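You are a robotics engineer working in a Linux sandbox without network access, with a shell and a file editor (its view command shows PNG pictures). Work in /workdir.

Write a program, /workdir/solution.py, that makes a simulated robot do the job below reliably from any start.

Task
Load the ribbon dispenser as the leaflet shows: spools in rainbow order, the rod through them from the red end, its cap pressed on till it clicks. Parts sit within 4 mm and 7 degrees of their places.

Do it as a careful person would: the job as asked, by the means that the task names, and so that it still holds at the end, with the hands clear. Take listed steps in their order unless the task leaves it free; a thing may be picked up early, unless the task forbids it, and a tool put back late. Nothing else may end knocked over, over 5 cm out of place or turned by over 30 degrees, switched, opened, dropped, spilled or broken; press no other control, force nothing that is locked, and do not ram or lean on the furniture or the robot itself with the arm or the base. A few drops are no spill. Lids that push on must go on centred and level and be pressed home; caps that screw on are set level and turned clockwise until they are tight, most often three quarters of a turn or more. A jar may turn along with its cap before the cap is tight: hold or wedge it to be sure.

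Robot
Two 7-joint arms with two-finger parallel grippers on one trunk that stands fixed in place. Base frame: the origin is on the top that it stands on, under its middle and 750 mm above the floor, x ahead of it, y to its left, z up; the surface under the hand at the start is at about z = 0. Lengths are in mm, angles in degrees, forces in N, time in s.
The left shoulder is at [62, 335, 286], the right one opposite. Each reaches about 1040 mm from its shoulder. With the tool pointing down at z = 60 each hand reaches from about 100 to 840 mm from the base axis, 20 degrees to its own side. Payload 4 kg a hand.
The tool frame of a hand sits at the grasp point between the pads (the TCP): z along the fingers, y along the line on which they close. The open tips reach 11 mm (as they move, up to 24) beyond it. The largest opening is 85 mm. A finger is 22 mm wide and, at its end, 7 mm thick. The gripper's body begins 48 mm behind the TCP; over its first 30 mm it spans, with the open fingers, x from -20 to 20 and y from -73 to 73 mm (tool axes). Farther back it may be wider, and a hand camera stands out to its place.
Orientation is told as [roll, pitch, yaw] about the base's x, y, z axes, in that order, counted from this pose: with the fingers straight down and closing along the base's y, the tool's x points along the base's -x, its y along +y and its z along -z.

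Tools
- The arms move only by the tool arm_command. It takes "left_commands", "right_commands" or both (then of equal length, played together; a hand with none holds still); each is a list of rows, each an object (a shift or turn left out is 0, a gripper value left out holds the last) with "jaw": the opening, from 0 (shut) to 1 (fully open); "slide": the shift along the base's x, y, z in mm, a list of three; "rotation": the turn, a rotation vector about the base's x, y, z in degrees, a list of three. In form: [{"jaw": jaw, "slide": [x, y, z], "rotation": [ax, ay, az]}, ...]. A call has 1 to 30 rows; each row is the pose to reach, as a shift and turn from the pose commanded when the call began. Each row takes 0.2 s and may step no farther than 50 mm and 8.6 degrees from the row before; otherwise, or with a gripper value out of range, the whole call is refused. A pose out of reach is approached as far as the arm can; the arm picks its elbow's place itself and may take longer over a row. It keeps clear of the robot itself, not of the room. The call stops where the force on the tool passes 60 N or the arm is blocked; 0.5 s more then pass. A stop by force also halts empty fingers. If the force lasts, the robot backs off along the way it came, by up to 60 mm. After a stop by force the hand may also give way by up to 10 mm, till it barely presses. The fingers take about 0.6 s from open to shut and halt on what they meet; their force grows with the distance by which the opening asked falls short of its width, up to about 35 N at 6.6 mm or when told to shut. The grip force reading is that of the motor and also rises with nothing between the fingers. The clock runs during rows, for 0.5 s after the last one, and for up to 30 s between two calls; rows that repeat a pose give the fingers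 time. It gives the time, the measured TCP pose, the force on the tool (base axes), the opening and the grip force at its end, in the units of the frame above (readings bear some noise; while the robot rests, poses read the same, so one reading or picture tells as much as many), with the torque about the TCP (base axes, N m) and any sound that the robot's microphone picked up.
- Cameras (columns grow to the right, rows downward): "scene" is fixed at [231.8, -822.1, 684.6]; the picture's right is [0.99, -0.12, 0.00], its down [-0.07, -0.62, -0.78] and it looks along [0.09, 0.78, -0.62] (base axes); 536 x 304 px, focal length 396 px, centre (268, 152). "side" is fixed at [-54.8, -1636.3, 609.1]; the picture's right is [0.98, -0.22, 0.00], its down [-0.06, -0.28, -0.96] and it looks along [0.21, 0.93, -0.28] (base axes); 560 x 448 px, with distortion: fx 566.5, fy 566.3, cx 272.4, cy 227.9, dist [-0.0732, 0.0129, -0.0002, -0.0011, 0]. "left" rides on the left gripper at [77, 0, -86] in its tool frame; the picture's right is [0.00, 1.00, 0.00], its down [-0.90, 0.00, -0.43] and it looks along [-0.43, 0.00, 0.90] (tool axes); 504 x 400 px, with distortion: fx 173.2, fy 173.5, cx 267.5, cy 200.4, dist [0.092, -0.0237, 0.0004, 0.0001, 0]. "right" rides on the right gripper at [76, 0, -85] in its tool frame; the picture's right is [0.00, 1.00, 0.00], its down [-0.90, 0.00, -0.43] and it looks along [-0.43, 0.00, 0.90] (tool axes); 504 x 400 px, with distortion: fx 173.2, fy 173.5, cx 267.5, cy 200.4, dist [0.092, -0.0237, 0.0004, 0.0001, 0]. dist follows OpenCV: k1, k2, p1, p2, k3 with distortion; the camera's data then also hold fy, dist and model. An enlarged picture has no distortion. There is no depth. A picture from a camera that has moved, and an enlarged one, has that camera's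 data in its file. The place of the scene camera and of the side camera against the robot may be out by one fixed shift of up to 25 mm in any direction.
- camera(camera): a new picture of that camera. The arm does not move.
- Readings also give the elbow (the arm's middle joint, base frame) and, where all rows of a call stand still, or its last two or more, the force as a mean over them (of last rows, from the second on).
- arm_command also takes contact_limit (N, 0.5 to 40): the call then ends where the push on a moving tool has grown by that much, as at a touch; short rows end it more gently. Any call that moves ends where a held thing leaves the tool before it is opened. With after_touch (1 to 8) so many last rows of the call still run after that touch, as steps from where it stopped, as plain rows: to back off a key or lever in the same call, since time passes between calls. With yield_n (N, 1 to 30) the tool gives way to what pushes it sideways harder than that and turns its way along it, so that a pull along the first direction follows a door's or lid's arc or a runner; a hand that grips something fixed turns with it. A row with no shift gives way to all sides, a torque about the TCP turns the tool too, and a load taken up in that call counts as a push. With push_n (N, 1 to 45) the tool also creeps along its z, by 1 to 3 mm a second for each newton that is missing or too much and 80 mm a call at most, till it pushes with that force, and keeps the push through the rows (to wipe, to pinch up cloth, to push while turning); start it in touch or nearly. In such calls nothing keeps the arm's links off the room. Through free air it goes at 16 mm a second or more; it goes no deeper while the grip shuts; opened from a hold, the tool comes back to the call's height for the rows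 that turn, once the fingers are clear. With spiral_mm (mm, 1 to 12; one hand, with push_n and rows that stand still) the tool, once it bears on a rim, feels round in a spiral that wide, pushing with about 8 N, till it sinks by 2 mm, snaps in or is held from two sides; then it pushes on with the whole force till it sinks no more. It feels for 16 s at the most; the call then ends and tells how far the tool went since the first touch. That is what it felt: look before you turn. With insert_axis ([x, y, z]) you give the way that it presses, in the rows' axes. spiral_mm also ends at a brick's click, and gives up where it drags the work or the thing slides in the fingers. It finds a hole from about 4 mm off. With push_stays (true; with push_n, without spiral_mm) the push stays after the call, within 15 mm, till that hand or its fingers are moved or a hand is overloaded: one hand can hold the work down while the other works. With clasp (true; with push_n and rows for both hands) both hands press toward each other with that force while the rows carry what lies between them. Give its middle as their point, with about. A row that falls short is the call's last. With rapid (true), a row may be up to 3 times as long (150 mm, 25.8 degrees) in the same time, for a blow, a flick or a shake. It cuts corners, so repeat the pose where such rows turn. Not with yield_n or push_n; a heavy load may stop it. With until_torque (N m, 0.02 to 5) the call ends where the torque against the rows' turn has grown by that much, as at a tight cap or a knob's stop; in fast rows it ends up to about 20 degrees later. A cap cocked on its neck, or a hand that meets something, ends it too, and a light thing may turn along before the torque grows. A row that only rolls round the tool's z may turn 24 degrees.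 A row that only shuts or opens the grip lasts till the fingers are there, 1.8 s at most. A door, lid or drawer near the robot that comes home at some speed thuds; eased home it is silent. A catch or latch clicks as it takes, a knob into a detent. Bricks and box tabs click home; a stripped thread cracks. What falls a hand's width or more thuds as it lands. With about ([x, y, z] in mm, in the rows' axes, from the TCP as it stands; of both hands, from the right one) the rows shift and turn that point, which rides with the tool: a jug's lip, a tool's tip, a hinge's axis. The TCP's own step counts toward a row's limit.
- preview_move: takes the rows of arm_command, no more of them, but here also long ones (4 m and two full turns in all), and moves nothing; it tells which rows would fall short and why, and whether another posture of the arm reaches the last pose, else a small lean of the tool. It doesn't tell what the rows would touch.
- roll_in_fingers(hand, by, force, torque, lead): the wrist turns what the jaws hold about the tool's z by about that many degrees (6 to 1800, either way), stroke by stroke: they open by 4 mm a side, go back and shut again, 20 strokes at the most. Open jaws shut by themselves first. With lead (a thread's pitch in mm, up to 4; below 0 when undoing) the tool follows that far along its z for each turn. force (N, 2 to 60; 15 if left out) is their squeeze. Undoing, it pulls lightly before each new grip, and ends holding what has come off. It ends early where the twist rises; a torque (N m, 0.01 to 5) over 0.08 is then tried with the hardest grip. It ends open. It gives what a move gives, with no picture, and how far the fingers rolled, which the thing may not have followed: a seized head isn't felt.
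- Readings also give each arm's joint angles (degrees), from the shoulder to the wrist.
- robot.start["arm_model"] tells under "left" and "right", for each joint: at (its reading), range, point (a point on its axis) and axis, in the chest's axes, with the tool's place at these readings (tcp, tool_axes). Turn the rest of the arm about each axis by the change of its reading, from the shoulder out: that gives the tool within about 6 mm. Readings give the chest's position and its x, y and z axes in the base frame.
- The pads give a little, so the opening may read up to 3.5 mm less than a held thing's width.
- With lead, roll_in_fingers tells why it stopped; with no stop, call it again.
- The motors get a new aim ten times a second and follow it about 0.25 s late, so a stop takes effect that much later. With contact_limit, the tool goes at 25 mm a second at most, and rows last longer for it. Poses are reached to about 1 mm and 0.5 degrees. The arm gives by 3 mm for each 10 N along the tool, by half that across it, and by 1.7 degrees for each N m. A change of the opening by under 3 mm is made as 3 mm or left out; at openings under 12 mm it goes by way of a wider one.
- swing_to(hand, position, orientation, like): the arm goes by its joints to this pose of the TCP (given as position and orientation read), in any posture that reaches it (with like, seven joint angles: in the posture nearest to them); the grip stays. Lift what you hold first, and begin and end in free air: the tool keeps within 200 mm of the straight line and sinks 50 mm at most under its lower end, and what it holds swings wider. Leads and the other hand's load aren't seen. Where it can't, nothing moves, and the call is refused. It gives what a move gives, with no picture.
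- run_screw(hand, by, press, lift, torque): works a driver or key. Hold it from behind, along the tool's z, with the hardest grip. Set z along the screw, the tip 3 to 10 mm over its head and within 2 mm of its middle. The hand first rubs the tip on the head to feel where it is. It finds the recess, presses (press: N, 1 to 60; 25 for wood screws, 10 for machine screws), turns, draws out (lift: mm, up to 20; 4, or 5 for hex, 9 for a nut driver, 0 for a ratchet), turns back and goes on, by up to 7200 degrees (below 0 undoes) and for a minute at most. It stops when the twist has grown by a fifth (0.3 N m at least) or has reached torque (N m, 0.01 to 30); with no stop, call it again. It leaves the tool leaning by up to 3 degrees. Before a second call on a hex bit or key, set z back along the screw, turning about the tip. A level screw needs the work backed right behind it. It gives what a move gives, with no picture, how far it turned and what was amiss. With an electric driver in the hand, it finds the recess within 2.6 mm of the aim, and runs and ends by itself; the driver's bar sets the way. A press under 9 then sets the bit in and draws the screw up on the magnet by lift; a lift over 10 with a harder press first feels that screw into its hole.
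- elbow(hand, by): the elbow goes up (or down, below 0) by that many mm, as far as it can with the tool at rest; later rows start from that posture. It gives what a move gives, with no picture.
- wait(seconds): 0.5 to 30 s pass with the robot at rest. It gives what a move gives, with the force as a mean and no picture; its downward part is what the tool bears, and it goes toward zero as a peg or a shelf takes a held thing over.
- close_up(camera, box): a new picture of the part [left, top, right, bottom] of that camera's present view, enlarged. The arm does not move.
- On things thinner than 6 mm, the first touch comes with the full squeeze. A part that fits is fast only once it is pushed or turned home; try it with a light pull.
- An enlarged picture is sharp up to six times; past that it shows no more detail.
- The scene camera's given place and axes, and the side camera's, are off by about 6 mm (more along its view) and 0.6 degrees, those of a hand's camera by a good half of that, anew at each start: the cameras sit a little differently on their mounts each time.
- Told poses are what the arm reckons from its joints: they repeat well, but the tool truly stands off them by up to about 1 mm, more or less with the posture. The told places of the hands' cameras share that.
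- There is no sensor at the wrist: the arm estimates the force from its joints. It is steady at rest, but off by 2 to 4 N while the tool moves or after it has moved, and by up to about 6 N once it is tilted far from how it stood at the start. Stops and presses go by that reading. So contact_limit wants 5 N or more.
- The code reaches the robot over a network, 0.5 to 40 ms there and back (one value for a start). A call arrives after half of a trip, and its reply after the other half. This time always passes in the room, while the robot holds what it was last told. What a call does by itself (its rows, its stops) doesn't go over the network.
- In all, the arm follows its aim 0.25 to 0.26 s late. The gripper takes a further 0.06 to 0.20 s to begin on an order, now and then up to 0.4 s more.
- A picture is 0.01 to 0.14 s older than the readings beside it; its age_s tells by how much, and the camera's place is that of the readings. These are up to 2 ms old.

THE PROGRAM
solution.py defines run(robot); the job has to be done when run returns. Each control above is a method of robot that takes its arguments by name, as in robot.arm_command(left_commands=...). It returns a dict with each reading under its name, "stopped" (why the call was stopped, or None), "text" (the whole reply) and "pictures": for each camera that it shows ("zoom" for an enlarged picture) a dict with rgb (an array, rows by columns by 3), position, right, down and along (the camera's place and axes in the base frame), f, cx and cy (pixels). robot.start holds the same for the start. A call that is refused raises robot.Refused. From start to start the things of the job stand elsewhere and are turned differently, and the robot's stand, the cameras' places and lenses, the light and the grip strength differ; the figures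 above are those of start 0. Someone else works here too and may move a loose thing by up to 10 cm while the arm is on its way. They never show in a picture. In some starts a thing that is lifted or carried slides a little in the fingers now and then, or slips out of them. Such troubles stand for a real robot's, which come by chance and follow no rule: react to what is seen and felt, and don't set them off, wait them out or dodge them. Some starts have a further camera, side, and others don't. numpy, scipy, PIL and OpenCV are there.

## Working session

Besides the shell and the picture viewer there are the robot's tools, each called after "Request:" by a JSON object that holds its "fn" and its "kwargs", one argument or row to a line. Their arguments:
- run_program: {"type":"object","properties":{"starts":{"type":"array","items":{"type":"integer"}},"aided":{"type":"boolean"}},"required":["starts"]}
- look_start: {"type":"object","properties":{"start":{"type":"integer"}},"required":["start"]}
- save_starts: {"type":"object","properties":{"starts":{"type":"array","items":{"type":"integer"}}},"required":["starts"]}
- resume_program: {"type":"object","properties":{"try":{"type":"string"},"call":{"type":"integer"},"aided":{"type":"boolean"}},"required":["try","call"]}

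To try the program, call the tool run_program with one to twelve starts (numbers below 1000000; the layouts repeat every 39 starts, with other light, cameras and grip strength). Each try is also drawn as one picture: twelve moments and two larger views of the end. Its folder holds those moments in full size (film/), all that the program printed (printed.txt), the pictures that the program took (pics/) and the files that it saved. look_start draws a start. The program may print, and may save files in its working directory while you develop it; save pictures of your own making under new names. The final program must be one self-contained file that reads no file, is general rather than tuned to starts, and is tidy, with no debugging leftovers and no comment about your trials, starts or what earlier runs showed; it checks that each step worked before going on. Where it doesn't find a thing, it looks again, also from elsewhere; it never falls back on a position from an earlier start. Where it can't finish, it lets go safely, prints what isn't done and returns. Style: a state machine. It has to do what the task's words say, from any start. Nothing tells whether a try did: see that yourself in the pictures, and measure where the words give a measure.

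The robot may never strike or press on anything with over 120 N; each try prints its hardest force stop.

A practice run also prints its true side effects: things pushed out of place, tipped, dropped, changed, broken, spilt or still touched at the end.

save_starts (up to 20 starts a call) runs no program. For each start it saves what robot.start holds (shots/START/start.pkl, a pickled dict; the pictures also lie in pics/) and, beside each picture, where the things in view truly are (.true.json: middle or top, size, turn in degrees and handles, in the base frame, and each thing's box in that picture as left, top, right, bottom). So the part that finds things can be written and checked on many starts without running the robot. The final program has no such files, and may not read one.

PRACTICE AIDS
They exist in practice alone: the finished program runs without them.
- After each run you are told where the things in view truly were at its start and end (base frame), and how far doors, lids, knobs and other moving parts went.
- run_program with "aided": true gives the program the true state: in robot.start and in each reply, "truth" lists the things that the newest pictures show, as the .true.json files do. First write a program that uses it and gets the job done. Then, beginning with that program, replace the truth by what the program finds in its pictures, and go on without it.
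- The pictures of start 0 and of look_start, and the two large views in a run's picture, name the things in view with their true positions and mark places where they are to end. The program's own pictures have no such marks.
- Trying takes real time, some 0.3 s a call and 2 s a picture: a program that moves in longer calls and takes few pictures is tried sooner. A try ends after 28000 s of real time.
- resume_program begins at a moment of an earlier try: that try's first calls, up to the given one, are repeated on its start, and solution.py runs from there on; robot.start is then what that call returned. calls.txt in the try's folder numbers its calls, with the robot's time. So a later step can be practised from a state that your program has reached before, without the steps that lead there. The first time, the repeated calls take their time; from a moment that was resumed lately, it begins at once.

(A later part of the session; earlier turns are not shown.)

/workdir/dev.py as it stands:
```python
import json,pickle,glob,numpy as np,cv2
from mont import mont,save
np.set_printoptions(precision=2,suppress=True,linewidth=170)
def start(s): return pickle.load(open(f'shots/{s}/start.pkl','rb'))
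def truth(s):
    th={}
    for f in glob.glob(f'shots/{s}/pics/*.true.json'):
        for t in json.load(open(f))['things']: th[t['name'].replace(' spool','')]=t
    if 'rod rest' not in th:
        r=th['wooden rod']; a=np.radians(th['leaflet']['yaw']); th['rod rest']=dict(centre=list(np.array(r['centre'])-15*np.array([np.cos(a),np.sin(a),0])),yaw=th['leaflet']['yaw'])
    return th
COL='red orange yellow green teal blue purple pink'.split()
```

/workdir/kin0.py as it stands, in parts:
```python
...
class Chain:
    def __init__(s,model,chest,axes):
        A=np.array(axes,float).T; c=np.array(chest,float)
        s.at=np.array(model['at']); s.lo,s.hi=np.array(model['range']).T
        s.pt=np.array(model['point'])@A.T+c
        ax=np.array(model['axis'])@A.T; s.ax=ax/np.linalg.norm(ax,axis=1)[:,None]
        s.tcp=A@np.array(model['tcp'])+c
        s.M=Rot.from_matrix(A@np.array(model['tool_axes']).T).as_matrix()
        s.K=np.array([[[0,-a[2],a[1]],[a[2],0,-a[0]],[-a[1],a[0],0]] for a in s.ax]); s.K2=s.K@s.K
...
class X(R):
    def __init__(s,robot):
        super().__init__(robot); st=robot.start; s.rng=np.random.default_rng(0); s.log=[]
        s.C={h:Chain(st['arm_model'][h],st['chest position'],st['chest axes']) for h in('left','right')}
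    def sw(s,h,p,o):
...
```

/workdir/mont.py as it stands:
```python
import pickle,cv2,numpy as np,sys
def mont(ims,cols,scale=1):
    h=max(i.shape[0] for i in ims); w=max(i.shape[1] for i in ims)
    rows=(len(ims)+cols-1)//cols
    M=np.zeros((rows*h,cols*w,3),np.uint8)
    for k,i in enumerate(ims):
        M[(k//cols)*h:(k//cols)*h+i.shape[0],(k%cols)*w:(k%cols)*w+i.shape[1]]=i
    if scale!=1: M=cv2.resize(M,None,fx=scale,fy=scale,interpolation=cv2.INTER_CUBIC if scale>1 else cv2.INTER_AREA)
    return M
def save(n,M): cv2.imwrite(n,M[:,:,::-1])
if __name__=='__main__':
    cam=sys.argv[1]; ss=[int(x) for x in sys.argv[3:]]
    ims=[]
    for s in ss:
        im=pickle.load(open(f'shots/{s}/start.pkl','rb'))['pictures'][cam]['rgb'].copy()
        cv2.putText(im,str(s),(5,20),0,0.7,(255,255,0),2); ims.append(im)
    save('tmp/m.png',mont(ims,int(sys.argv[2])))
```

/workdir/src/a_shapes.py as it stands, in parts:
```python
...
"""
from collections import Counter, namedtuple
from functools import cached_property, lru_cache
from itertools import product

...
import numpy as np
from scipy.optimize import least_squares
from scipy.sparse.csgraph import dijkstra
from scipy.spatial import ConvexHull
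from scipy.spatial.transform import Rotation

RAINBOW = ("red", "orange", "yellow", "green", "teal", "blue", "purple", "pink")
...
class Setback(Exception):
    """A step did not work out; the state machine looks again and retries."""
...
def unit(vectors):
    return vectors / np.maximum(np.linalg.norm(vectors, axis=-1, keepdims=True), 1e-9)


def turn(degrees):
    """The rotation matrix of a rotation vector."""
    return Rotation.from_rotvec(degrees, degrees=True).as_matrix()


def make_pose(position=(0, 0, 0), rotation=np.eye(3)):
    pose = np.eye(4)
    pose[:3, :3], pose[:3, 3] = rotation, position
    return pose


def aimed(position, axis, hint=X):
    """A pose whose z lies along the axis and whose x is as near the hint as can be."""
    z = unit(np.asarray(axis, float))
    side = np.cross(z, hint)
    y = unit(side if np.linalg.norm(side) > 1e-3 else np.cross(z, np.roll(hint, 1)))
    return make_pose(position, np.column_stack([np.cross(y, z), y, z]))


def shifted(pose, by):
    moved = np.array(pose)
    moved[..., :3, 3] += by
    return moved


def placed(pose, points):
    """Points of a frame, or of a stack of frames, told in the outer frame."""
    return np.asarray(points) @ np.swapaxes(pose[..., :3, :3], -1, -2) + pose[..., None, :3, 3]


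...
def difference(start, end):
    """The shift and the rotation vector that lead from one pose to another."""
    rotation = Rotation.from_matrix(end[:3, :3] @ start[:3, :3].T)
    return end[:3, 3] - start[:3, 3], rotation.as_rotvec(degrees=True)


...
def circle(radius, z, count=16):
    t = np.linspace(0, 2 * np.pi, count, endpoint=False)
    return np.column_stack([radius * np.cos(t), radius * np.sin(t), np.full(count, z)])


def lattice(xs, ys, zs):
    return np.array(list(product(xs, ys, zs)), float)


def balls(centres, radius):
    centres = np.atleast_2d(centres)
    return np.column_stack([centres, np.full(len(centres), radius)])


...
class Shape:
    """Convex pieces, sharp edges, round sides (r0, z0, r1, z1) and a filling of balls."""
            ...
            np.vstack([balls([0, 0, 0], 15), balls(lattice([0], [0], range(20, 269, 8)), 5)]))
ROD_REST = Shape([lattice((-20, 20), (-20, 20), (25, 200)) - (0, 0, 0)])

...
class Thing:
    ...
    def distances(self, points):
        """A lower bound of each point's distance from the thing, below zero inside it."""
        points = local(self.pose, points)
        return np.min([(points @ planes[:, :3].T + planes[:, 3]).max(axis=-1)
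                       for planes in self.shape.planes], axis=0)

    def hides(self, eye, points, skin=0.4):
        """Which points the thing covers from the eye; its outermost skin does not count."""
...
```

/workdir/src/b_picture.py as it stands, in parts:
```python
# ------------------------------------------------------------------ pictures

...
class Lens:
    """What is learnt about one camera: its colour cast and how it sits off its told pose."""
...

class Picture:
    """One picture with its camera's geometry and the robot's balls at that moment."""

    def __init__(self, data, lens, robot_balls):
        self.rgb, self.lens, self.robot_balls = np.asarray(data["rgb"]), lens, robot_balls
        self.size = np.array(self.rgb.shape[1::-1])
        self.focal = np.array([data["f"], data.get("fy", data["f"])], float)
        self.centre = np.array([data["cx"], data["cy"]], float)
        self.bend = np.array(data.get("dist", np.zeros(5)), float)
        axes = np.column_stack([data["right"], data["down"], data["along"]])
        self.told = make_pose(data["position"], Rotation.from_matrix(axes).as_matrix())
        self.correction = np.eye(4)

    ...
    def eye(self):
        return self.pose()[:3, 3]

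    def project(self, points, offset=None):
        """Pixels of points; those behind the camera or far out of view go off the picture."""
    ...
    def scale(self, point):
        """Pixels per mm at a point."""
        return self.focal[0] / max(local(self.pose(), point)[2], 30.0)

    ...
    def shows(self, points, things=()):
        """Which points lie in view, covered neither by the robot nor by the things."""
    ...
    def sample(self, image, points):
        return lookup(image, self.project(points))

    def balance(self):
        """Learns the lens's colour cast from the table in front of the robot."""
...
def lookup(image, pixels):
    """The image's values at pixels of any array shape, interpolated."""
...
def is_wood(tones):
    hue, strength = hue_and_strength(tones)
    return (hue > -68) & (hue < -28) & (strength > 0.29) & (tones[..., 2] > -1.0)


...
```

View /workdir/tmp/m.png

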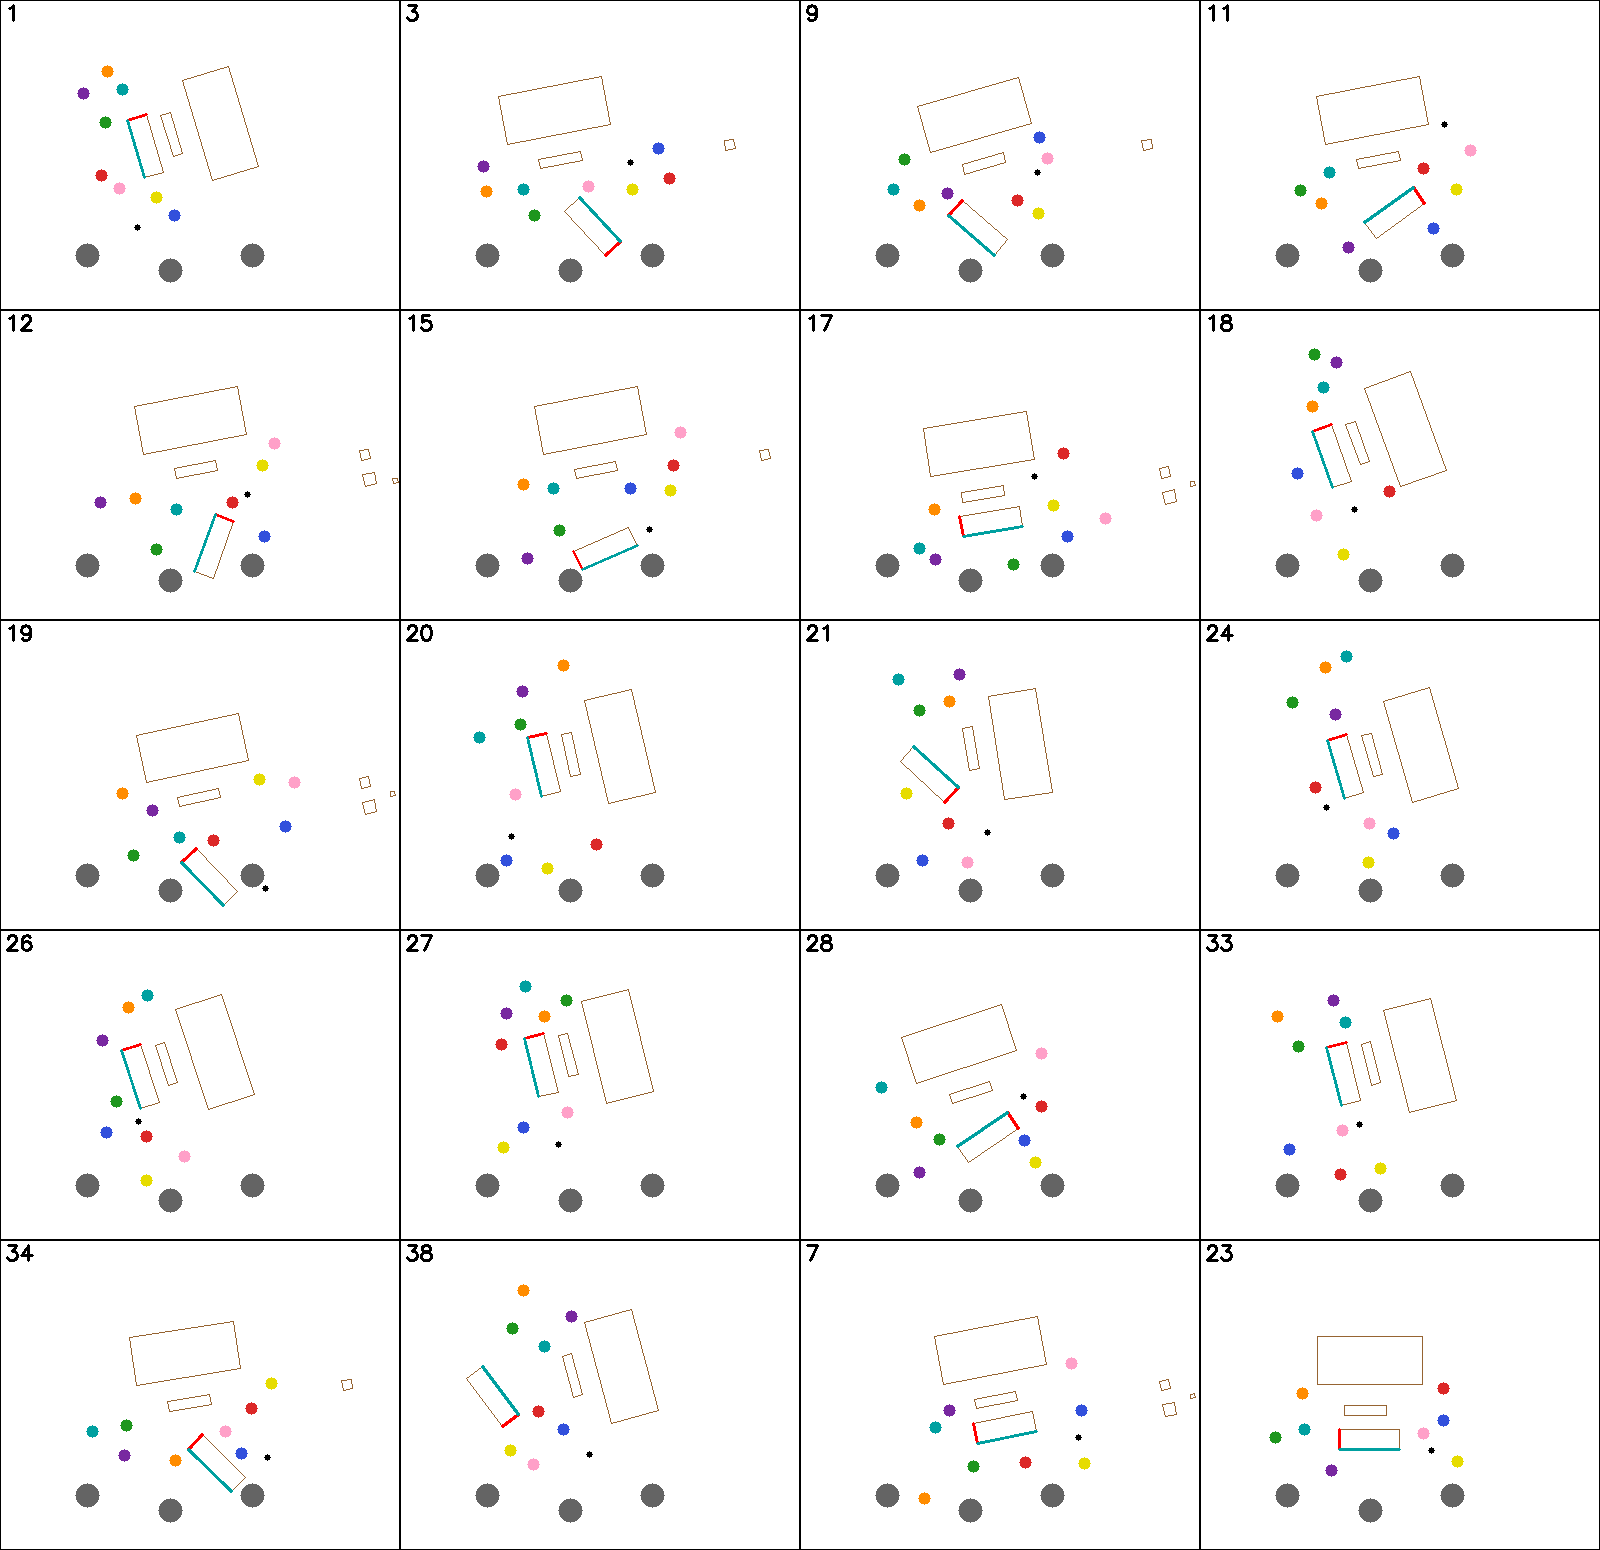

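```bash
cd /workdir; cat > src/c_arms.py <<'E'
# ---------------------------------------------------------------------- arms

TOOL_DOWN = np.diag([-1.0, 1.0, -1.0])
FULL_GAP, FINGER_HALF = 85.0, 11.0
MAST = np.vstack([balls(lattice((0,), (0,), (20, 60, 100)), 48),
                  balls(lattice((-90, -45, 0, 15), (0,), (130,)), 42),
                  balls(135 * Z + np.outer(range(40, 760, 40), (-0.255, 0, 0.967)), 28),
                  balls((-190, 0, 880), 130)])


def finger_reach(gap):
    """How far the fingertips stand beyond the TCP at an opening."""
    return np.sqrt(57.5 ** 2 - (gap / 2 - 5.5) ** 2) - 33


@lru_cache(maxsize=None)
def hand_balls(gap):
    """Balls that fill the fingers, the gripper, its camera and the wrist, in the tool frame."""
    half, tip = gap / 2, finger_reach(gap)
    knuckle = np.array([0, half + 8, tip - 43])
    finger = np.vstack([
        balls(lattice((-8, 0, 8), (half + 3.3,), tip - np.array([3, 10, 18, 27])), 3.6),
        balls(lattice((-2, 2), (half + 7,), tip - np.array([12, 21, 30])), 6.5),
        balls(np.linspace((0, half + 22, tip - 48), (0, 45 + half / 3, -78), 3), 15),
        balls(lattice((-9, 9), (0,), (0,)) + knuckle, 10), balls((0, 30, -75), 21)])
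    body = np.vstack([balls(lattice((0,), (-10, 10), (-70,)), 23), balls((0, 0, -105), 39),
                      balls(lattice((0,), (0,), range(-135, -320, -35)), 46),
                      balls(lattice((83,), (-8, 8), (-99,)), 23), balls((55, 0, -115), 18),
                      balls(lattice((58,), (-25, 0, 25), (-154,)), 29),
                      balls(lattice((-38,), (0,), (-92, -112)), 20)])
    return np.vstack([finger, finger * (1, -1, 1, 1), body])


def placed_balls(pose, filling):
    centres = placed(pose, filling[:, :3])
    return np.concatenate([centres, np.broadcast_to(filling[:, 3:], (*centres.shape[:-1], 1))], -1)


def ball_gaps(sets, others):
    """For each set of balls, the gap to the nearest of the other balls."""
    flat = sets.reshape(-1, 4)
    gaps = (cdist(flat[:, :3], others[:, :3]) - others[:, 3]).min(axis=1) - flat[:, 3]
    return gaps.reshape(len(sets), -1).min(axis=1)


class Chain:
    """The kinematics of one arm, for stacks of postures."""

    def __init__(self, model, chest):
        self.told, self.limits = np.array(model["at"]), np.array(model["range"]).T
        self.points = placed(chest, [*model["point"], model["tcp"]])
        self.axes = unit(np.array(model["axis"]) @ chest[:3, :3].T)
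        self.tool = Rotation.from_matrix(chest[:3, :3] @ np.array(model["tool_axes"]).T).as_matrix()
        (pose,), (joints,), (axes,) = self.forward(np.zeros((1, 7)))
        self.signs, self.upright = np.sign(axes[:, 1] + axes[:, 2]), pose[:3, :3]
        self.shoulder = np.array([*joints[0, :2], joints[1, 2]])
        self.lengths = np.diff([*joints[1::2, 2], pose[2, 3]])
        self.column = balls(np.linspace(self.shoulder * (1, 1, 0.05), self.shoulder, 8), 50)

    def forward(self, postures):
        """The tool's poses, and the joints' places and axes."""
        change = np.radians(postures - self.told)[..., None, None]
        rotation = np.tile(np.eye(3), (len(postures), 1, 1))
        point, joints, axes = np.tile(self.points[0], (len(postures), 1)), [], []
        for j, axis in enumerate(self.axes):
            joints.append(point)
            axes.append(rotation @ axis)
            cross = np.cross(np.eye(3), axis)
            rotation = rotation @ (np.eye(3) + np.sin(change[:, j]) * cross
                                   + (1 - np.cos(change[:, j])) * (cross @ cross))
            point = point + rotation @ (self.points[j + 1] - self.points[j])
        return make_pose(point, rotation @ self.tool), np.stack(joints, 1), np.stack(axes, 1)

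    def follow(self, postures, poses, steps=4):
        """The nearest postures that give the poses, and which of them get there."""
        for _ in range(steps):
            now, joints, axes = self.forward(postures)
            twist = np.cross(now[:, :3, :3], poses[:, :3, :3], axis=1).sum(axis=2) / 2
            miss = np.hstack([(poses - now)[:, :3, 3] / 300, twist])
            effect = np.concatenate([np.cross(axes, now[:, None, :3, 3] - joints) / 300, axes], 2)
            square = effect.transpose(0, 2, 1) @ effect + 1e-3 * np.eye(6)
            postures = postures + np.degrees(effect @ np.linalg.solve(square, miss[..., None]))[..., 0]
        return postures, np.linalg.norm(miss, axis=1) < 0.01

    def solve(self, poses):
        """Postures for the poses: their pose's index, their elbow's swivel, their angles."""
        upper, fore, hand = self.lengths
        swivels = np.arange(-80, 81, 20)
        index, swivel = np.repeat(np.arange(len(poses)), len(swivels)), np.tile(swivels, len(poses))
        reach = poses[index, :3, 3] - hand * poses[index, :3, 2] - self.shoulder
        span = np.linalg.norm(reach, axis=1, keepdims=True).clip(upper - fore + 1, upper + fore - 1)
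        along = (upper ** 2 - fore ** 2 + span ** 2) / (2 * span)
        side = unit(np.cross(Z, reach))
        lean = np.radians(swivel)[:, None]
        out = np.cos(lean) * np.cross(unit(reach), side) + np.sin(lean) * side
        first = unit(along * unit(reach) + np.sqrt(upper ** 2 - along ** 2) * out)
        second = unit(reach - upper * first)
        hinge = unit(np.cross(first, second))
        frames = [np.stack([np.cross(hinge, z), hinge, z], axis=2) for z in (first, second)]
        wrist = frames[1].transpose(0, 2, 1) @ poses[index, :3, :3] @ self.upright.T
        bend = np.degrees(np.arccos((first * second).sum(axis=1, keepdims=True).clip(-1, 1)))
        postures = np.vstack([np.hstack([a, bend, b]) for a, b in
                              product(self.ball_joint(frames[0]), self.ball_joint(wrist))])
        postures = (postures * self.signs + 180) % 360 - 180
        fit = self.leeway(postures).min(axis=1) > 3
        return np.tile(index, 4)[fit], np.tile(swivel, 4)[fit], postures[fit]

    @staticmethod
    def ball_joint(r):
        """Both sets of turns about z, y and z that make each rotation."""
        turns = np.degrees(np.column_stack([np.arctan2(r[:, 1, 2], r[:, 0, 2]),
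                                            np.arccos(r[:, 2, 2].clip(-1, 1)),
                                            np.arctan2(r[:, 2, 1], -r[:, 2, 0])]))
        return turns, turns * (1, -1, 1) + (180, 0, 180)

    def leeway(self, postures):
        return np.minimum(postures - self.limits[0], self.limits[1] - postures)

    def link_balls(self, joints):
        """Balls along the upper arm and the forearm."""
        share = np.linspace(0, 1, 8)[1:, None]
        centres = np.concatenate([joints[:, a, None] * (1 - share) + joints[:, b, None] * share
                                  for a, b in ((1, 3), (3, 5))], axis=1)
        return np.concatenate([centres, np.full((*centres.shape[:2], 1), 52.0)], axis=2)


class Arm:
    """One arm: its readings, what it holds, and its plain moves."""

    def __init__(self, robot, name):
        self.robot, self.name, self.other, self.lens = robot, name, None, Lens()
        start = robot.start
        chest = make_pose(start["chest position"], np.array(start["chest axes"]).T)
        self.chain = Chain(start["arm_model"][name], chest)
        self.read(start)
        self.mount = np.linalg.inv(self.pose) @ camera_pose(start["pictures"][name])
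        self.load = None     # the held thing, with its pose in the tool frame
        self.pinned = False  # whether the arm has to stay where it is

    def read(self, reply):
        tilt = Rotation.from_euler("xyz", reply[f"{self.name}_orientation"], degrees=True)
        self.pose = make_pose(reply[f"{self.name}_position"], tilt.as_matrix() @ TOOL_DOWN)
        self.posture = np.array(reply[f"{self.name}_joint angles"], float)
        self.force = np.array(reply[f"{self.name}_force"], float)
        self.gap = float(np.clip(reply[f"{self.name}_finger_gap"], 0, FULL_GAP))

    def take_in(self, reply):
        self.read(reply)
        self.other.read(reply)
        return reply

    @property
    def carried(self):
        return Thing(self.load.name, self.pose @ self.load.pose)

    def filling(self):
        """The balls of the hand and of its load, in the tool frame."""
        return hand_filling(self.gap, self.load)

    def body(self, postures=None, filling=None):
        """The balls of the links and the hand, for each posture."""
        poses, joints, _ = self.chain.forward(self.posture[None] if postures is None else postures)
        hands = placed_balls(poses, self.filling() if filling is None else filling)
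        return np.concatenate([self.chain.link_balls(joints), hands], axis=1)

    def command(self, rows, **limits):
        return self.take_in(self.robot.arm_command(**{f"{self.name}_commands": rows}, **limits))

    def glide(self, pose, step=30.0, **limits):
        """Moves the tool straight to a pose and returns the reply."""
        shift, twist = difference(self.pose, pose)
        count = int(min(max(np.linalg.norm(shift) / step, np.linalg.norm(twist) / 6), 28)) + 1
        shares = [*(np.arange(count) + 1) / count, 1.0]
        return self.command([{"slide": (shift * share).tolist(), "rotation": (twist * share).tolist()}
                             for share in shares], **limits)

    def set_gap(self, gap):
        self.command([{"jaw": float(np.clip(gap / FULL_GAP, 0, 1))}] * 2)

    def swing(self, posture):
        pose = self.chain.forward(posture[None])[0][0]
        tilt = Rotation.from_matrix(pose[:3, :3] @ TOOL_DOWN).as_euler("xyz", degrees=True)
        return self.take_in(self.robot.swing_to(hand=self.name, position=pose[:3, 3].tolist(),
                                                orientation=tilt.tolist(), like=posture.tolist()))


def hand_filling(gap, load=None):
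    hand = hand_balls(round(gap))
    return hand if load is None else np.vstack([hand, placed_balls(load.pose, load.shape.filling)])


E
cat > src/d_planner.py <<'E'
# ------------------------------------------------------------------ the room

class Room:
    """The things found so far, and the ground that was seen to be bare table.

    Wherever no bare table was seen, something of any height may stand.
    """
    CELL, CORNER, CELLS = 10.0, np.array([-400.0, -1000.0]), (170, 190)

    def __init__(self):
        self.things = {}
        self.spots = np.dstack([np.indices(self.CELLS).transpose(1, 2, 0) * self.CELL + self.CORNER,
                                np.zeros(self.CELLS)])
        self.bare = np.zeros(self.CELLS, bool)
        self.margins = np.zeros(self.CELLS, np.float32)

    def others(self, *names):
        return [thing for name, thing in self.things.items() if name not in names]

    def clear(self, cells):
        """Notes cells as free of anything unknown."""
        self.bare |= cells
        for thing in self.things.values():
            self.bare |= thing.distances(self.spots + 8 * Z) < (8 if thing.name == "leaflet" else 20)
        free = cv2.morphologyEx(self.bare.astype(np.uint8), cv2.MORPH_CLOSE, np.ones((4, 4)))
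        free[[0, -1]] = free[:, [0, -1]] = 0
        inside, outside = (cv2.distanceTransform(part, cv2.DIST_L2, 5) for part in (free, 1 - free))
        self.margins = (inside - outside) * self.CELL

    def margin(self, points):
        """How far each point lies inside the ground that is known to be free."""
        return lookup(self.margins, ((points[..., :2] - self.CORNER) / self.CELL)[..., ::-1])

    def gaps(self, sets, things, robot_balls):
        """For each set of balls, its gaps to the table, the unknown, the robot and each thing."""
        centres, radii = sets[..., :3], sets[..., 3]
        gaps = [(centres[..., 2] - radii).min(axis=1), (self.margin(centres) - radii).min(axis=1) - 5,
                ball_gaps(sets, robot_balls) - 12]
        for thing in things:
            corners = placed(thing.pose, thing.shape.corners)
            near = centres[..., 2] - radii < corners[:, 2].max() + 50
            spread = radii[near][:, None] + 50
            near[near] = np.all((centres[near] > corners.min(axis=0) - spread)
                                & (centres[near] < corners.max(axis=0) + spread), axis=1)
            each = np.full(radii.shape, 50.0)
            each[near] = thing.distances(centres[near]) - radii[near]
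            gaps.append(each.min(axis=1))
        return np.column_stack(gaps)


# ------------------------------------------------------------------ planning

# A route is a tool pose and the straight shifts from it that the tool goes through.
# An option is a posture for a route's first stop, and the one in which it would end.
Route = namedtuple("Route", "pose shifts cost", defaults=((np.zeros(3),), 0.0))
Option = namedtuple("Option", "cost arm route posture last")


def stops_along(routes, spacing):
    """The same number of poses along each route, about that far apart."""
    shifts = np.array([route.shifts for route in routes], float)
    stops = [shifts[:, 0]]
    for a, b in zip(shifts.transpose(1, 0, 2), shifts.transpose(1, 0, 2)[1:]):
        count = int(np.linalg.norm(b - a, axis=1).max() / spacing) + 1
        stops += [a + (b - a) * (k + 1) / count for k in range(count)]
    poses = np.array([route.pose for route in routes])
    return np.stack([shifted(poses, shift) for shift in stops], axis=1)


class Planner:
    """Chooses postures for routes, and leads the arms there without touching anything."""
    BERTH = 22.0

    def __init__(self, room, arms):
        self.room, self.arms, self.rng = room, arms, np.random.default_rng(0)

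    @staticmethod
    def robot_around(arm, other_balls=None):
        """The balls of the robot that an arm has to keep clear of."""
        parts = [MAST, arm.other.chain.column]
        if other_balls is None and arm.other.pinned:
            other_balls = arm.other.body()[0]
        return np.vstack(parts if other_balls is None else [*parts, other_balls])

    def options(self, arm, routes, filling, things, other_balls=None):
        """The routes that a hand of this filling can go, each in its best postures, best first."""
        if not routes:
            return []
        around = self.robot_around(arm, other_balls)
        hands = placed_balls(stops_along(routes, 14), filling)
        gaps = self.room.gaps(hands.reshape(len(routes), -1, 4), things,
                              np.vstack([around, arm.chain.column]))
        costs = ([route.cost for route in routes] + 3 * np.exp(-gaps[:, 1:3] / 30).sum(axis=1)
                 + 4 * np.exp(-gaps[:, 3:].clip(-9) / 6).sum(axis=1))
        free = np.flatnonzero(gaps.min(axis=1) > 0.3)
        if not len(free):
            return []
        stops = stops_along([routes[i] for i in free], 60)
        index, swivel, postures = arm.chain.solve(stops[:, 0])
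        strain, first = np.zeros(len(index)), None
        for k in range(stops.shape[1]):
            if not len(index):
                return []
            postures, fine = arm.chain.follow(postures, stops[index, k])
            first = postures if first is None else first
            leeway = arm.chain.leeway(postures)
            links = arm.chain.link_balls(arm.chain.forward(postures)[1])
            gaps = self.room.gaps(links, things, around).clip(-9)
            straight = np.abs(postures[:, 1::2])
            strain = np.maximum(strain, 4 * np.exp(-leeway.clip(0) / 10).sum(axis=1)
                                + 3 * np.exp(-straight / 12).sum(axis=1)
                                + 3 * np.exp(-gaps[:, :3] / 30).sum(axis=1))
            fine &= (leeway.min(axis=1) > 7) & (gaps.min(axis=1) > 5) & (straight[:, 1] > 15)
            index, swivel, postures, first, strain = (
                part[fine] for part in (index, swivel, postures, first, strain))
        total = (costs[free[index]] + strain + (swivel / 55) ** 2
                 + np.abs(first - arm.posture).max(axis=1, initial=0) / 150)
        return [Option(total[i], arm, routes[free[index[i]]], first[i], postures[i])
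                for i in np.argsort(total)[:40]]

    def gaps(self, arm, postures, around):
        """The gaps of a whole arm in each posture, the last one to the arm itself."""
        body = arm.body(postures)
        upper, hand = body[:, :5], body[:, 14:]
        own = np.linalg.norm(upper[:, :, None, :3] - hand[:, None, :, :3], axis=3) - hand[:, None, :, 3]
        own = np.minimum(own.min(axis=(1, 2)) - 52, ball_gaps(body[:, 7:], arm.chain.column))
        return np.column_stack([self.room.gaps(body, self.room.others(), around), own])

    @staticmethod
    def between(start, end):
        return np.linspace(start, end, int(np.abs(end - start).max() / 2.5) + 3)

    def waypoints(self, arm, ends):
        """Postures that a path may lead through: above either end, and strewn about between."""
        poses = arm.chain.forward(ends)[0]
        points, raised = [], ends
        for rise in range(50, 251, 50):
            raised, fine = arm.chain.follow(raised, shifted(poses, rise * Z))
            points.append(raised[fine])
        anchors = np.vstack([ends, *points])
        picks = anchors[self.rng.integers(len(anchors), size=(2, 240))]
        share = self.rng.uniform(size=(240, 7))
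        noise = self.rng.normal(size=(240, 7)) * self.rng.uniform(3, 40, (240, 1))
        points = np.vstack([*points, picks[0] * share + picks[1] * (1 - share) + noise])
        return points[(arm.chain.leeway(points).min(axis=1) > 9) & (points[:, 3] > 20)]

    def path(self, arm, goal, around):
        """Postures that lead to the goal by straight lines of the joints, or None."""
        ends = np.array([arm.posture, goal])
        end_gaps, end_places = self.gaps(arm, ends, around), arm.chain.forward(ends)[0][:, :3, 3]

        def passable(postures):
            """Near either end the arm may be as close to things as it is there."""
            away = cdist(arm.chain.forward(postures)[0][:, :3, 3], end_places)
            needed = (end_gaps - 4 + 0.12 * away[..., None]).min(axis=1).clip(None, self.BERTH)
            return np.all(self.gaps(arm, postures, around) >= needed, axis=1)

        if passable(self.between(*ends)).all():
            return ends
        points = self.waypoints(arm, ends)
        points = np.vstack([ends, points[passable(points)]])
        heights = arm.chain.forward(points)[0][:, 2, 3].clip(250) - 250
        lengths = (cdist(points, points, "chebyshev") + 0.3 * cdist(points, points) + 25
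                   + 0.1 * (heights + heights[:, None]))
        checked = set()
        for _ in range(250):
            before = dijkstra(lengths, indices=1, return_predecessors=True)[1]
            if before[0] < 0:
                break
            chain = [0]
            while chain[-1] != 1:
                chain.append(before[chain[-1]])
            for a, b in zip(chain, chain[1:]):
                if (a, b) not in checked and not passable(self.between(points[a], points[b])).all():
                    lengths[a, b] = lengths[b, a] = np.inf
                    break
                checked.add((a, b))
            else:
                return points[chain]
        return None

    def swing(self, arm, start, end):
        """Swings along one line of a path, in parts where the tool would stray or the arm refuses."""
        places = arm.chain.forward(self.between(start, end))[0][:, :3, 3]
        stray = np.linalg.norm(places - np.linspace(places[0], places[-1], len(places)), axis=1)
        short = np.abs(end - start).max() < 20
        if short or (stray.max() < 130 and places[:, 2].min() > places[[0, -1], 2].min() - 25):
            try:
                reply = arm.swing(end)
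            except arm.robot.Refused:
                reply = arm.glide(arm.chain.forward(end[None])[0][0]) if short else None
            if reply:
                if reply["stopped"]:
                    raise Setback(f"the {arm.name} arm was stopped: {reply['stopped']}")
                return
        self.swing(arm, start, (start + end) / 2)
        self.swing(arm, (start + end) / 2, end)

    def lead(self, arm, goal):
        """Leads an arm to a posture around the other arm; tells whether there was a way."""
        path = self.path(arm, goal, self.robot_around(arm, arm.other.body()[0]))
        for start, end in zip(path, path[1:]) if path is not None else ():
            if np.abs(end - start).max() > 0.5:
                self.swing(arm, start, end)
        return path is not None

    def make_way(self, arm, swept):
        """Takes an arm out of the space that the other one is about to sweep."""
        if arm.pinned or ball_gaps(arm.body(), swept)[0] > 50:
            return
        routes = [Route(aimed(arm.chain.shoulder * (1, 1, 0) + out * reach + height * Z,
                              out * lean - Z, -out))
                  for out in circle(1, 0, 18) for reach, height, lean in
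                  ((300, 200, 0), (300, 330, 0), (220, 280, -0.4), (420, 330, 0))]
        rests = self.options(arm, routes, arm.filling(), self.room.others(), swept)
        for rest in rests[::4]:
            if self.lead(arm, rest.posture):
                return

    def reach(self, options):
        """Leads an arm to the start of the best option that it can get to, and returns that."""
        for option in options[:8]:
            arm = option.arm
            path = self.path(arm, option.posture, self.robot_around(arm))
            if path is None:
                continue
            path = [*path, option.last]
            postures = np.vstack([self.between(a, b)[::-3] for a, b in zip(path, path[1:])])
            swept = arm.body(postures).reshape(-1, 4)
            self.make_way(arm.other, swept[swept[:, 3] > 14])
            if self.lead(arm, option.posture):
                return option
        raise Setback("no arm has a free way there")


E
python - <<'E'
import re
s=open('/workdir/src/a_shapes.py').read()
s=s.replace('''    pose = np.eye(4)
    pose[:3, :3], pose[:3, 3] = rotation, position
    return pose''','''    pose = np.tile(np.eye(4), (*np.shape(position)[:-1], 1, 1))
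    pose[..., :3, :3], pose[..., :3, 3] = rotation, position
    return pose''')
s=s.replace("from scipy.spatial.transform","from scipy.spatial.distance import cdist\nfrom scipy.spatial.transform")
s=s.replace('ROD_REST = Shape([lattice((-20, 20), (-20, 20), (25, 200)) - (0, 0, 0)])','''# The rest's origin is the middle of its underside; its x points to the rod's tip.
ROD_REST = Shape([lattice((-85, 85), (-20, 20), (0, 30))])
REST_FROM_KNOB = 112.5''')
open('/workdir/src/a_shapes.py','w').write(s)
s=open('/workdir/src/b_picture.py').read()
s=s.replace('''        axes = np.column_stack([data["right"], data["down"], data["along"]])
        self.told = make_pose(data["position"], Rotation.from_matrix(axes).as_matrix())
        self.correction = np.eye(4)''','''        self.told, self.correction = camera_pose(data), np.eye(4)''')
s=s.replace('''class Picture:''','''def camera_pose(data):
    axes = np.column_stack([data["right"], data["down"], data["along"]])
    return make_pose(data["position"], Rotation.from_matrix(axes).as_matrix())


class Picture:''')
open('/workdir/src/b_picture.py','w').write(s)
E
cat >> dev.py <<'E'
def source(): return ''.join(open(f).read() for f in sorted(glob.glob('/workdir/src/[a-z]_*.py')))
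class Fake:
    class Refused(Exception): pass
    def __init__(s,n): s.start=start(n)
E
cat > tk.py <<'E'
from dev import *
exec(source())
import time
r=Fake(0); A=[Arm(r,n) for n in('left','right')]; A[0].other,A[1].other=A[1],A[0]
for a in A:
    print(a.chain.signs,a.chain.lengths,a.chain.shoulder,a.mount[:3,3]); 
    i,sw,q=a.chain.solve(a.pose[None]); q2,ok=a.chain.follow(q,np.repeat(a.pose[None],len(q),0)); print(len(q),ok.mean(),np.abs(q2-q).max(),np.abs(q2-a.posture).max(1).min())
room=Room(); room.clear(np.ones(room.CELLS,bool)); P=Planner(room,A)
t=time.time(); routes=[Route(aimed([300,100,22],turn([0,0,y])@np.array([.866,0,-.5]),Z),(70*Z,0*Z)) for y in range(0,360,15)]
o=P.options(A[0],routes,hand_balls(68),[]); print(time.time()-t,len(o),o[0].cost,o[0].posture)
t=time.time(); print(P.path(A[0],o[0].posture,P.robot_around(A[0],A[1].body()[0])),time.time()-t)
t=time.time(); print(P.path(A[0],o[-1].posture,P.robot_around(A[0],A[1].body()[0])),time.time()-t)
E
python tk.py
```

```text
[-1.  1.  1.  1.  1.  1.  1.] [420.77 314.37 309.5 ] [ 59.87 330.12 285.9 ] [ 76.6  -0.6 -86.8]
25 1.0 2.530034880888337 9.684383996262323
[ 1.  1. -1.  1. -1.  1. -1.] [420.79 314.32 309.5 ] [  60.13 -329.88  285.9 ] [ 76.7   -0.47 -85.8 ]
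31 1.0 3.8484903532985726 7.114461689192495
0.02175617218017578 40 0.8893122492596388 [  4.27  60.62 -23.06  89.29 -14.55  82.44 148.22]
[[ 23.7   38.5  -18.3   54.4   11.3   88.6  141.5 ]
 [  4.27  60.62 -23.06  89.29 -14.55  82.44 148.22]] 0.002243518829345703
[[ 23.7   38.5  -18.3   54.4   11.3   88.6  141.5 ]
 [ 24.27  60.19   0.02  82.02 -20.92  95.1  165.39]] 0.002040863037109375
```

```bash
cd /workdir; cat > tg.py <<'E'
from dev import *
exec(source())
import sys
def setup(s):
    r=Fake(s); A=[Arm(r,n) for n in('left','right')]; A[0].other,A[1].other=A[1],A[0]
    B=np.vstack([MAST]+[a.chain.column for a in A]+[a.body()[0] for a in A])
    P={}
    for k,d in r.start['pictures'].items():
        P[k]=Picture(d,{'left':A[0].lens,'right':A[1].lens}.get(k) or Lens(),B); P[k].balance()
    return r,A,P
if __name__=='__main__':
    ims=[]
    for s in map(int,sys.argv[1:]):
        r,A,P=setup(s); room=Room(); sp=room.spots.reshape(-1,3); U=np.zeros((len(sp),3),np.uint8)
        for k,(n,p) in enumerate(P.items()):
            v=p.shows(sp); w=is_wood(p.sample(p.tones,sp))&v
            im=p.sample(p.rgb,sp).copy(); im[~v]=(0,0,80); im[w]=im[w]//2+np.array([0,100,0],np.uint8)
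            if n!='side': U[w,k%3]=255; ims.append(im.reshape(*room.CELLS,3)[::-1,::-1])
        ims.append(U.reshape(*room.CELLS,3)[::-1,::-1])
    save('tmp/m.png',mont([cv2.resize(np.ascontiguousarray(i),None,fx=2,fy=2,interpolation=0) for i in ims],4))
E
python tg.py 0 1 19 38
```

```text
(no output)
```

View /workdir/tmp/m.png

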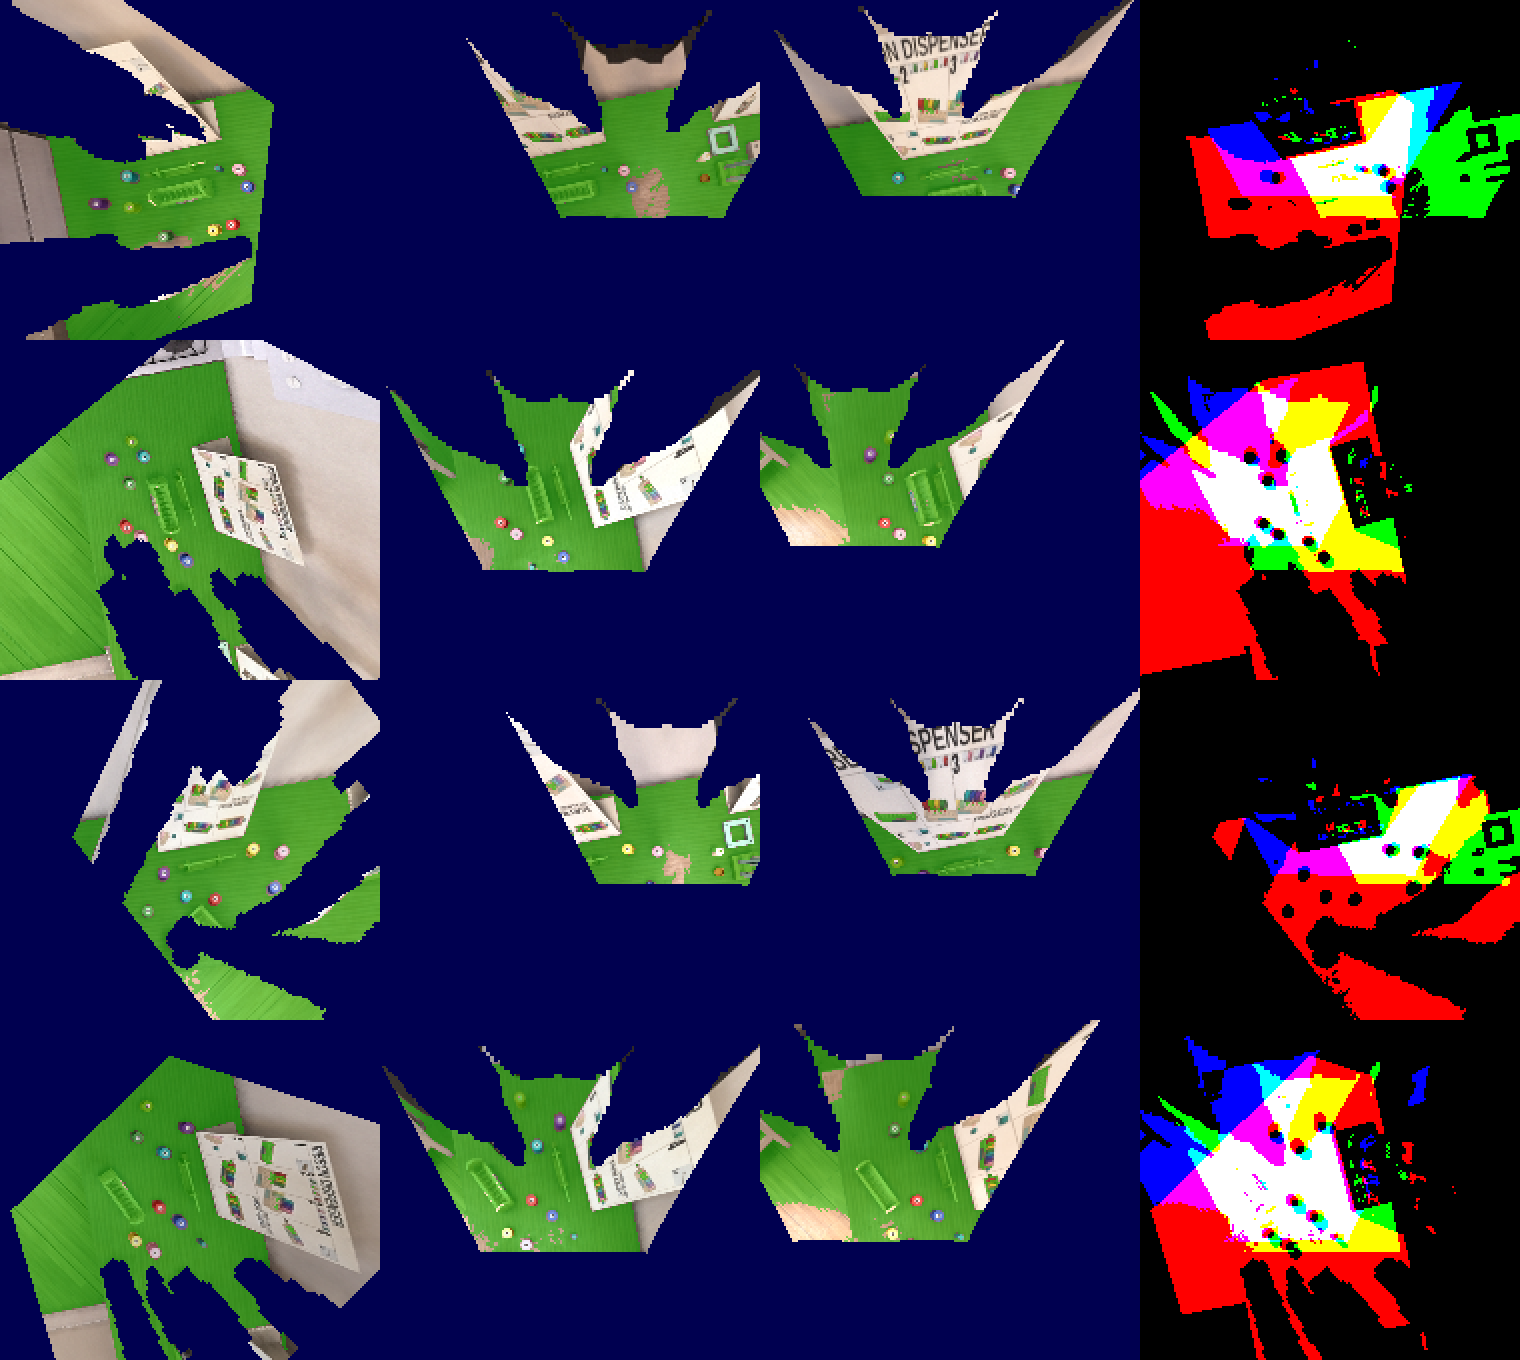

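```bash
cd /workdir; python - <<'E'
s=open('src/d_planner.py').read()
a=s.index('class Room:'); b=s.index('    def gaps(self, sets, things, robot_balls):')
s=s[:a]+'''class Room:
    """The things found so far, and the ground that was seen to be bare table.

    Where no bare table was seen, something unknown stands: a low thing if the patch
    is small, else one of any height.
    """
    CELL, CORNER, CELLS, LOW = 10.0, np.array([-400.0, -1000.0]), (170, 190), 170.0

    def __init__(self):
        self.things = {}
        self.spots = np.dstack([np.indices(self.CELLS).transpose(1, 2, 0) * self.CELL + self.CORNER,
                                np.zeros(self.CELLS)])
        self.bare = np.zeros(self.CELLS, bool)
        self.margins = np.zeros((*self.CELLS, 2), np.float32)

    def others(self, *names):
        return [thing for name, thing in self.things.items() if name not in names]

    def clear(self, cells):
        """Notes cells as free of anything unknown."""
        self.bare |= cells
        free = ndimage.binary_opening(self.bare, np.ones((3, 3)))
        for thing in self.things.values():
            free |= thing.distances(self.spots + 8 * Z) < (10 if thing.name == "leaflet" else 25)
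        patches = ndimage.label(~ndimage.binary_closing(free, np.ones((3, 3))))[0]
        areas = np.bincount(patches.ravel())[patches]
        for level, largest in enumerate((12, 250)):
            free = (patches == 0) | (areas <= largest)
            self.margins[..., level] = self.CELL * (ndimage.distance_transform_edt(free)
                                                    - ndimage.distance_transform_edt(~free))

    def unknown_gaps(self, centres, radii):
        """How far each ball stays from the unknown."""
        low, tall = np.moveaxis(lookup(
            self.margins, ((centres[..., :2] - self.CORNER) / self.CELL)[..., ::-1]), -1, 0)
        return np.minimum(np.maximum(low, centres[..., 2] - self.LOW), tall) - radii - 5

'''+s[b:]
s=s.replace("(self.margin(centres) - radii).min(axis=1) - 5,","self.unknown_gaps(centres, radii).min(axis=1),")
open('src/d_planner.py','w').write(s)
s=open('src/a_shapes.py').read()
s=s.replace("from scipy.optimize","from scipy import ndimage\nfrom scipy.optimize").replace("from collections import Counter, namedtuple\n","from collections import Counter, namedtuple\nfrom copy import copy\n")
open('src/a_shapes.py','w').write(s)
E
cat > src/e_eyes.py <<'E'
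# ------------------------------------------------------------------- looking

def sight_lines(tilts, count=12):
    """Lines of sight from all round, tilted so far from straight down."""
    return [np.sin(tilt) * out - np.cos(tilt) * Z for tilt in np.radians(tilts)
            for out in circle(1, 0, count if tilt else 1)]


class Eyes:
    """Takes pictures with the hand cameras and brings these to where they see well."""

    def __init__(self, robot, room, arms, planner):
        self.robot, self.room, self.arms, self.planner = robot, room, arms, planner
        self.first = {}
        for name, data in robot.start["pictures"].items():
            lens = next((arm.lens for arm in arms if arm.name == name), Lens())
            self.first[name] = Picture(data, lens, self.robot_balls())
            self.first[name].balance()

    def robot_balls(self):
        parts = [np.vstack([arm.chain.column, arm.body(filling=hand_filling(arm.gap))[0]])
                 for arm in self.arms]
        return np.vstack([MAST, *parts])

    def picture(self, arm):
        data = self.robot.camera(camera=arm.name)["pictures"][arm.name]
        return Picture(data, arm.lens, self.robot_balls())

    def close_up(self, arm, points, border=15.0):
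        """An enlarged picture of the points, with a border of so many mm round them."""
        view = copy(self.first[arm.name])
        view.told = arm.pose @ arm.mount
        pixels = view.project(points).clip(0, view.size)
        middle = (pixels.min(axis=0) + pixels.max(axis=0)) / 2
        half = np.maximum(np.ptp(pixels, axis=0) / 2 + border * view.scale(points.mean(axis=0)), 36)
        box = np.concatenate([(middle - half).clip(0), np.minimum(middle + half, view.size)])
        data = self.robot.close_up(camera=arm.name, box=box.round().tolist())["pictures"]["zoom"]
        return Picture(data, arm.lens, self.robot_balls())

    def views(self, arm, points, lines, distances, covers=()):
        """Options from which an arm's camera has the points in clear view along one of the lines."""
        sight = np.linalg.inv(make_pose(arm.mount[:3, 3], turn(-12 * Y)))
        robot = np.vstack([MAST, arm.chain.column, arm.other.chain.column]
                          + [arm.other.body(filling=hand_filling(arm.other.gap))[0]] * arm.other.pinned)
        routes = []
        for line, (rank, away) in product(lines, enumerate(distances)):
            eye = points.mean(axis=0) - away * line
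            rays = balls(np.linspace(points, eye, 30)[2:].reshape(-1, 3), 0)
            if ball_gaps(rays[None], robot) > 3 and not any(c.hides(eye, points).any() for c in covers):
                frame = aimed(eye, line, Z)
                routes += [Route(frame @ make_pose(rotation=turn(roll * Z)) @ sight, cost=0.5 * rank)
                           for roll in range(0, 360, 45)]
        options = self.planner.options(arm, routes, arm.filling(), self.room.others())
        return options


E
cat > devtools.py <<'E'
# ---- dev only
import pickle as _pk, time as _time
np.set_printoptions(precision=1,suppress=True,linewidth=160)
def truth_things(tr):
    out={}
    for t in tr:
        n=t['name'].replace(' spool',''); c=np.array(t['centre'],float); R=turn([0,0,t['yaw']])
        if n in RAINBOW: out[n]=Thing(n,make_pose(c))
        elif n=='end cap': out['cap']=Thing('cap',make_pose(c))
        elif n=='ribbon dispenser': out['dispenser']=Thing('dispenser',make_pose(c*(1,1,0),R))
        elif n=='leaflet' and t['size'][0]>400 and c[1]>-400: out[n]=Thing(n,make_pose(c*(1,1,0)-96.5*R[:,1],R))
        elif n=='wooden rod':
            R=turn([0,0,t['yaw']+90]); ax=R[:,0]; out['rod']=Thing('rod',aimed(c-127.5*ax,ax,Z)); out['rod rest']=Thing('rod rest',make_pose((c-15*ax)*(1,1,0),R))
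    return out
E
cat > x_collect.py <<'E'
def run(robot):
    arms=[Arm(robot,n) for n in('left','right')]; arms[0].other,arms[1].other=arms[1],arms[0]
    room=Room(); planner=Planner(room,arms); eyes=Eyes(robot,room,arms,planner)
    room.things=truth_things(robot.start['truth']); print(list(room.things))
    feet=np.vstack([MAST[:7]]+[a.chain.column for a in arms]+[a.body()[0][:10] for a in arms])
    hull=ConvexHull(feet[:,:2]).equations
    room.clear((room.spots[...,:2]@hull[:,:2].T+hull[:,2]).max(-1)<50)
    log=[]
    def learn(p):
        sp=room.spots.reshape(-1,3); room.clear((p.shows(sp,room.others())&is_wood(p.sample(p.tones,sp))).reshape(room.CELLS))
    for k,p in eyes.first.items():
        if k!='side': learn(p)
    for a,spots in zip(arms,([(180,130,0),(380,230,0),(600,100,0)],[(180,-150,0),(400,-300,0),(400,-50,0)])):
        used=[a.pose]
        for sp in spots:
            t=_time.time()
            o=eyes.views(a,np.array([sp],float),sight_lines((0,20,35),8),(400,330),room.others('leaflet')[:0])
            o=sorted(o,key=lambda o:o.cost+sum(2*np.exp(-np.linalg.norm(difference(u,o.route.pose)[1])/40) for u in used))
            try: c=planner.reach(o)
            except Setback as e: print(a.name,sp,len(o),e); continue
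            used.append(a.pose); p=eyes.picture(a); learn(p)
            print(a.name,sp,round(c.cost,1),a.pose[:3,3],a.pose[:3,2],'q',a.posture,'dq',np.abs(a.posture-c.posture).max().round(1),round(_time.time()-t,1))
            log.append((a.name,p.rgb,p.told,p.robot_balls))
    _pk.dump((log,robot.start,room.margins),open('log.pkl','wb'))
E
cat > build.sh <<'E'
#!/bin/bash
# build.sh [extra files]: concatenates the parts into solution.py
cd /workdir; cat src/[a-z]_*.py "$@" > solution.py; python -c "import ast;ast.parse(open('solution.py').read())"; wc -l solution.py
E
chmod +x build.sh; ./build.sh devtools.py x_collect.py
```

```text
1023 solution.py
```

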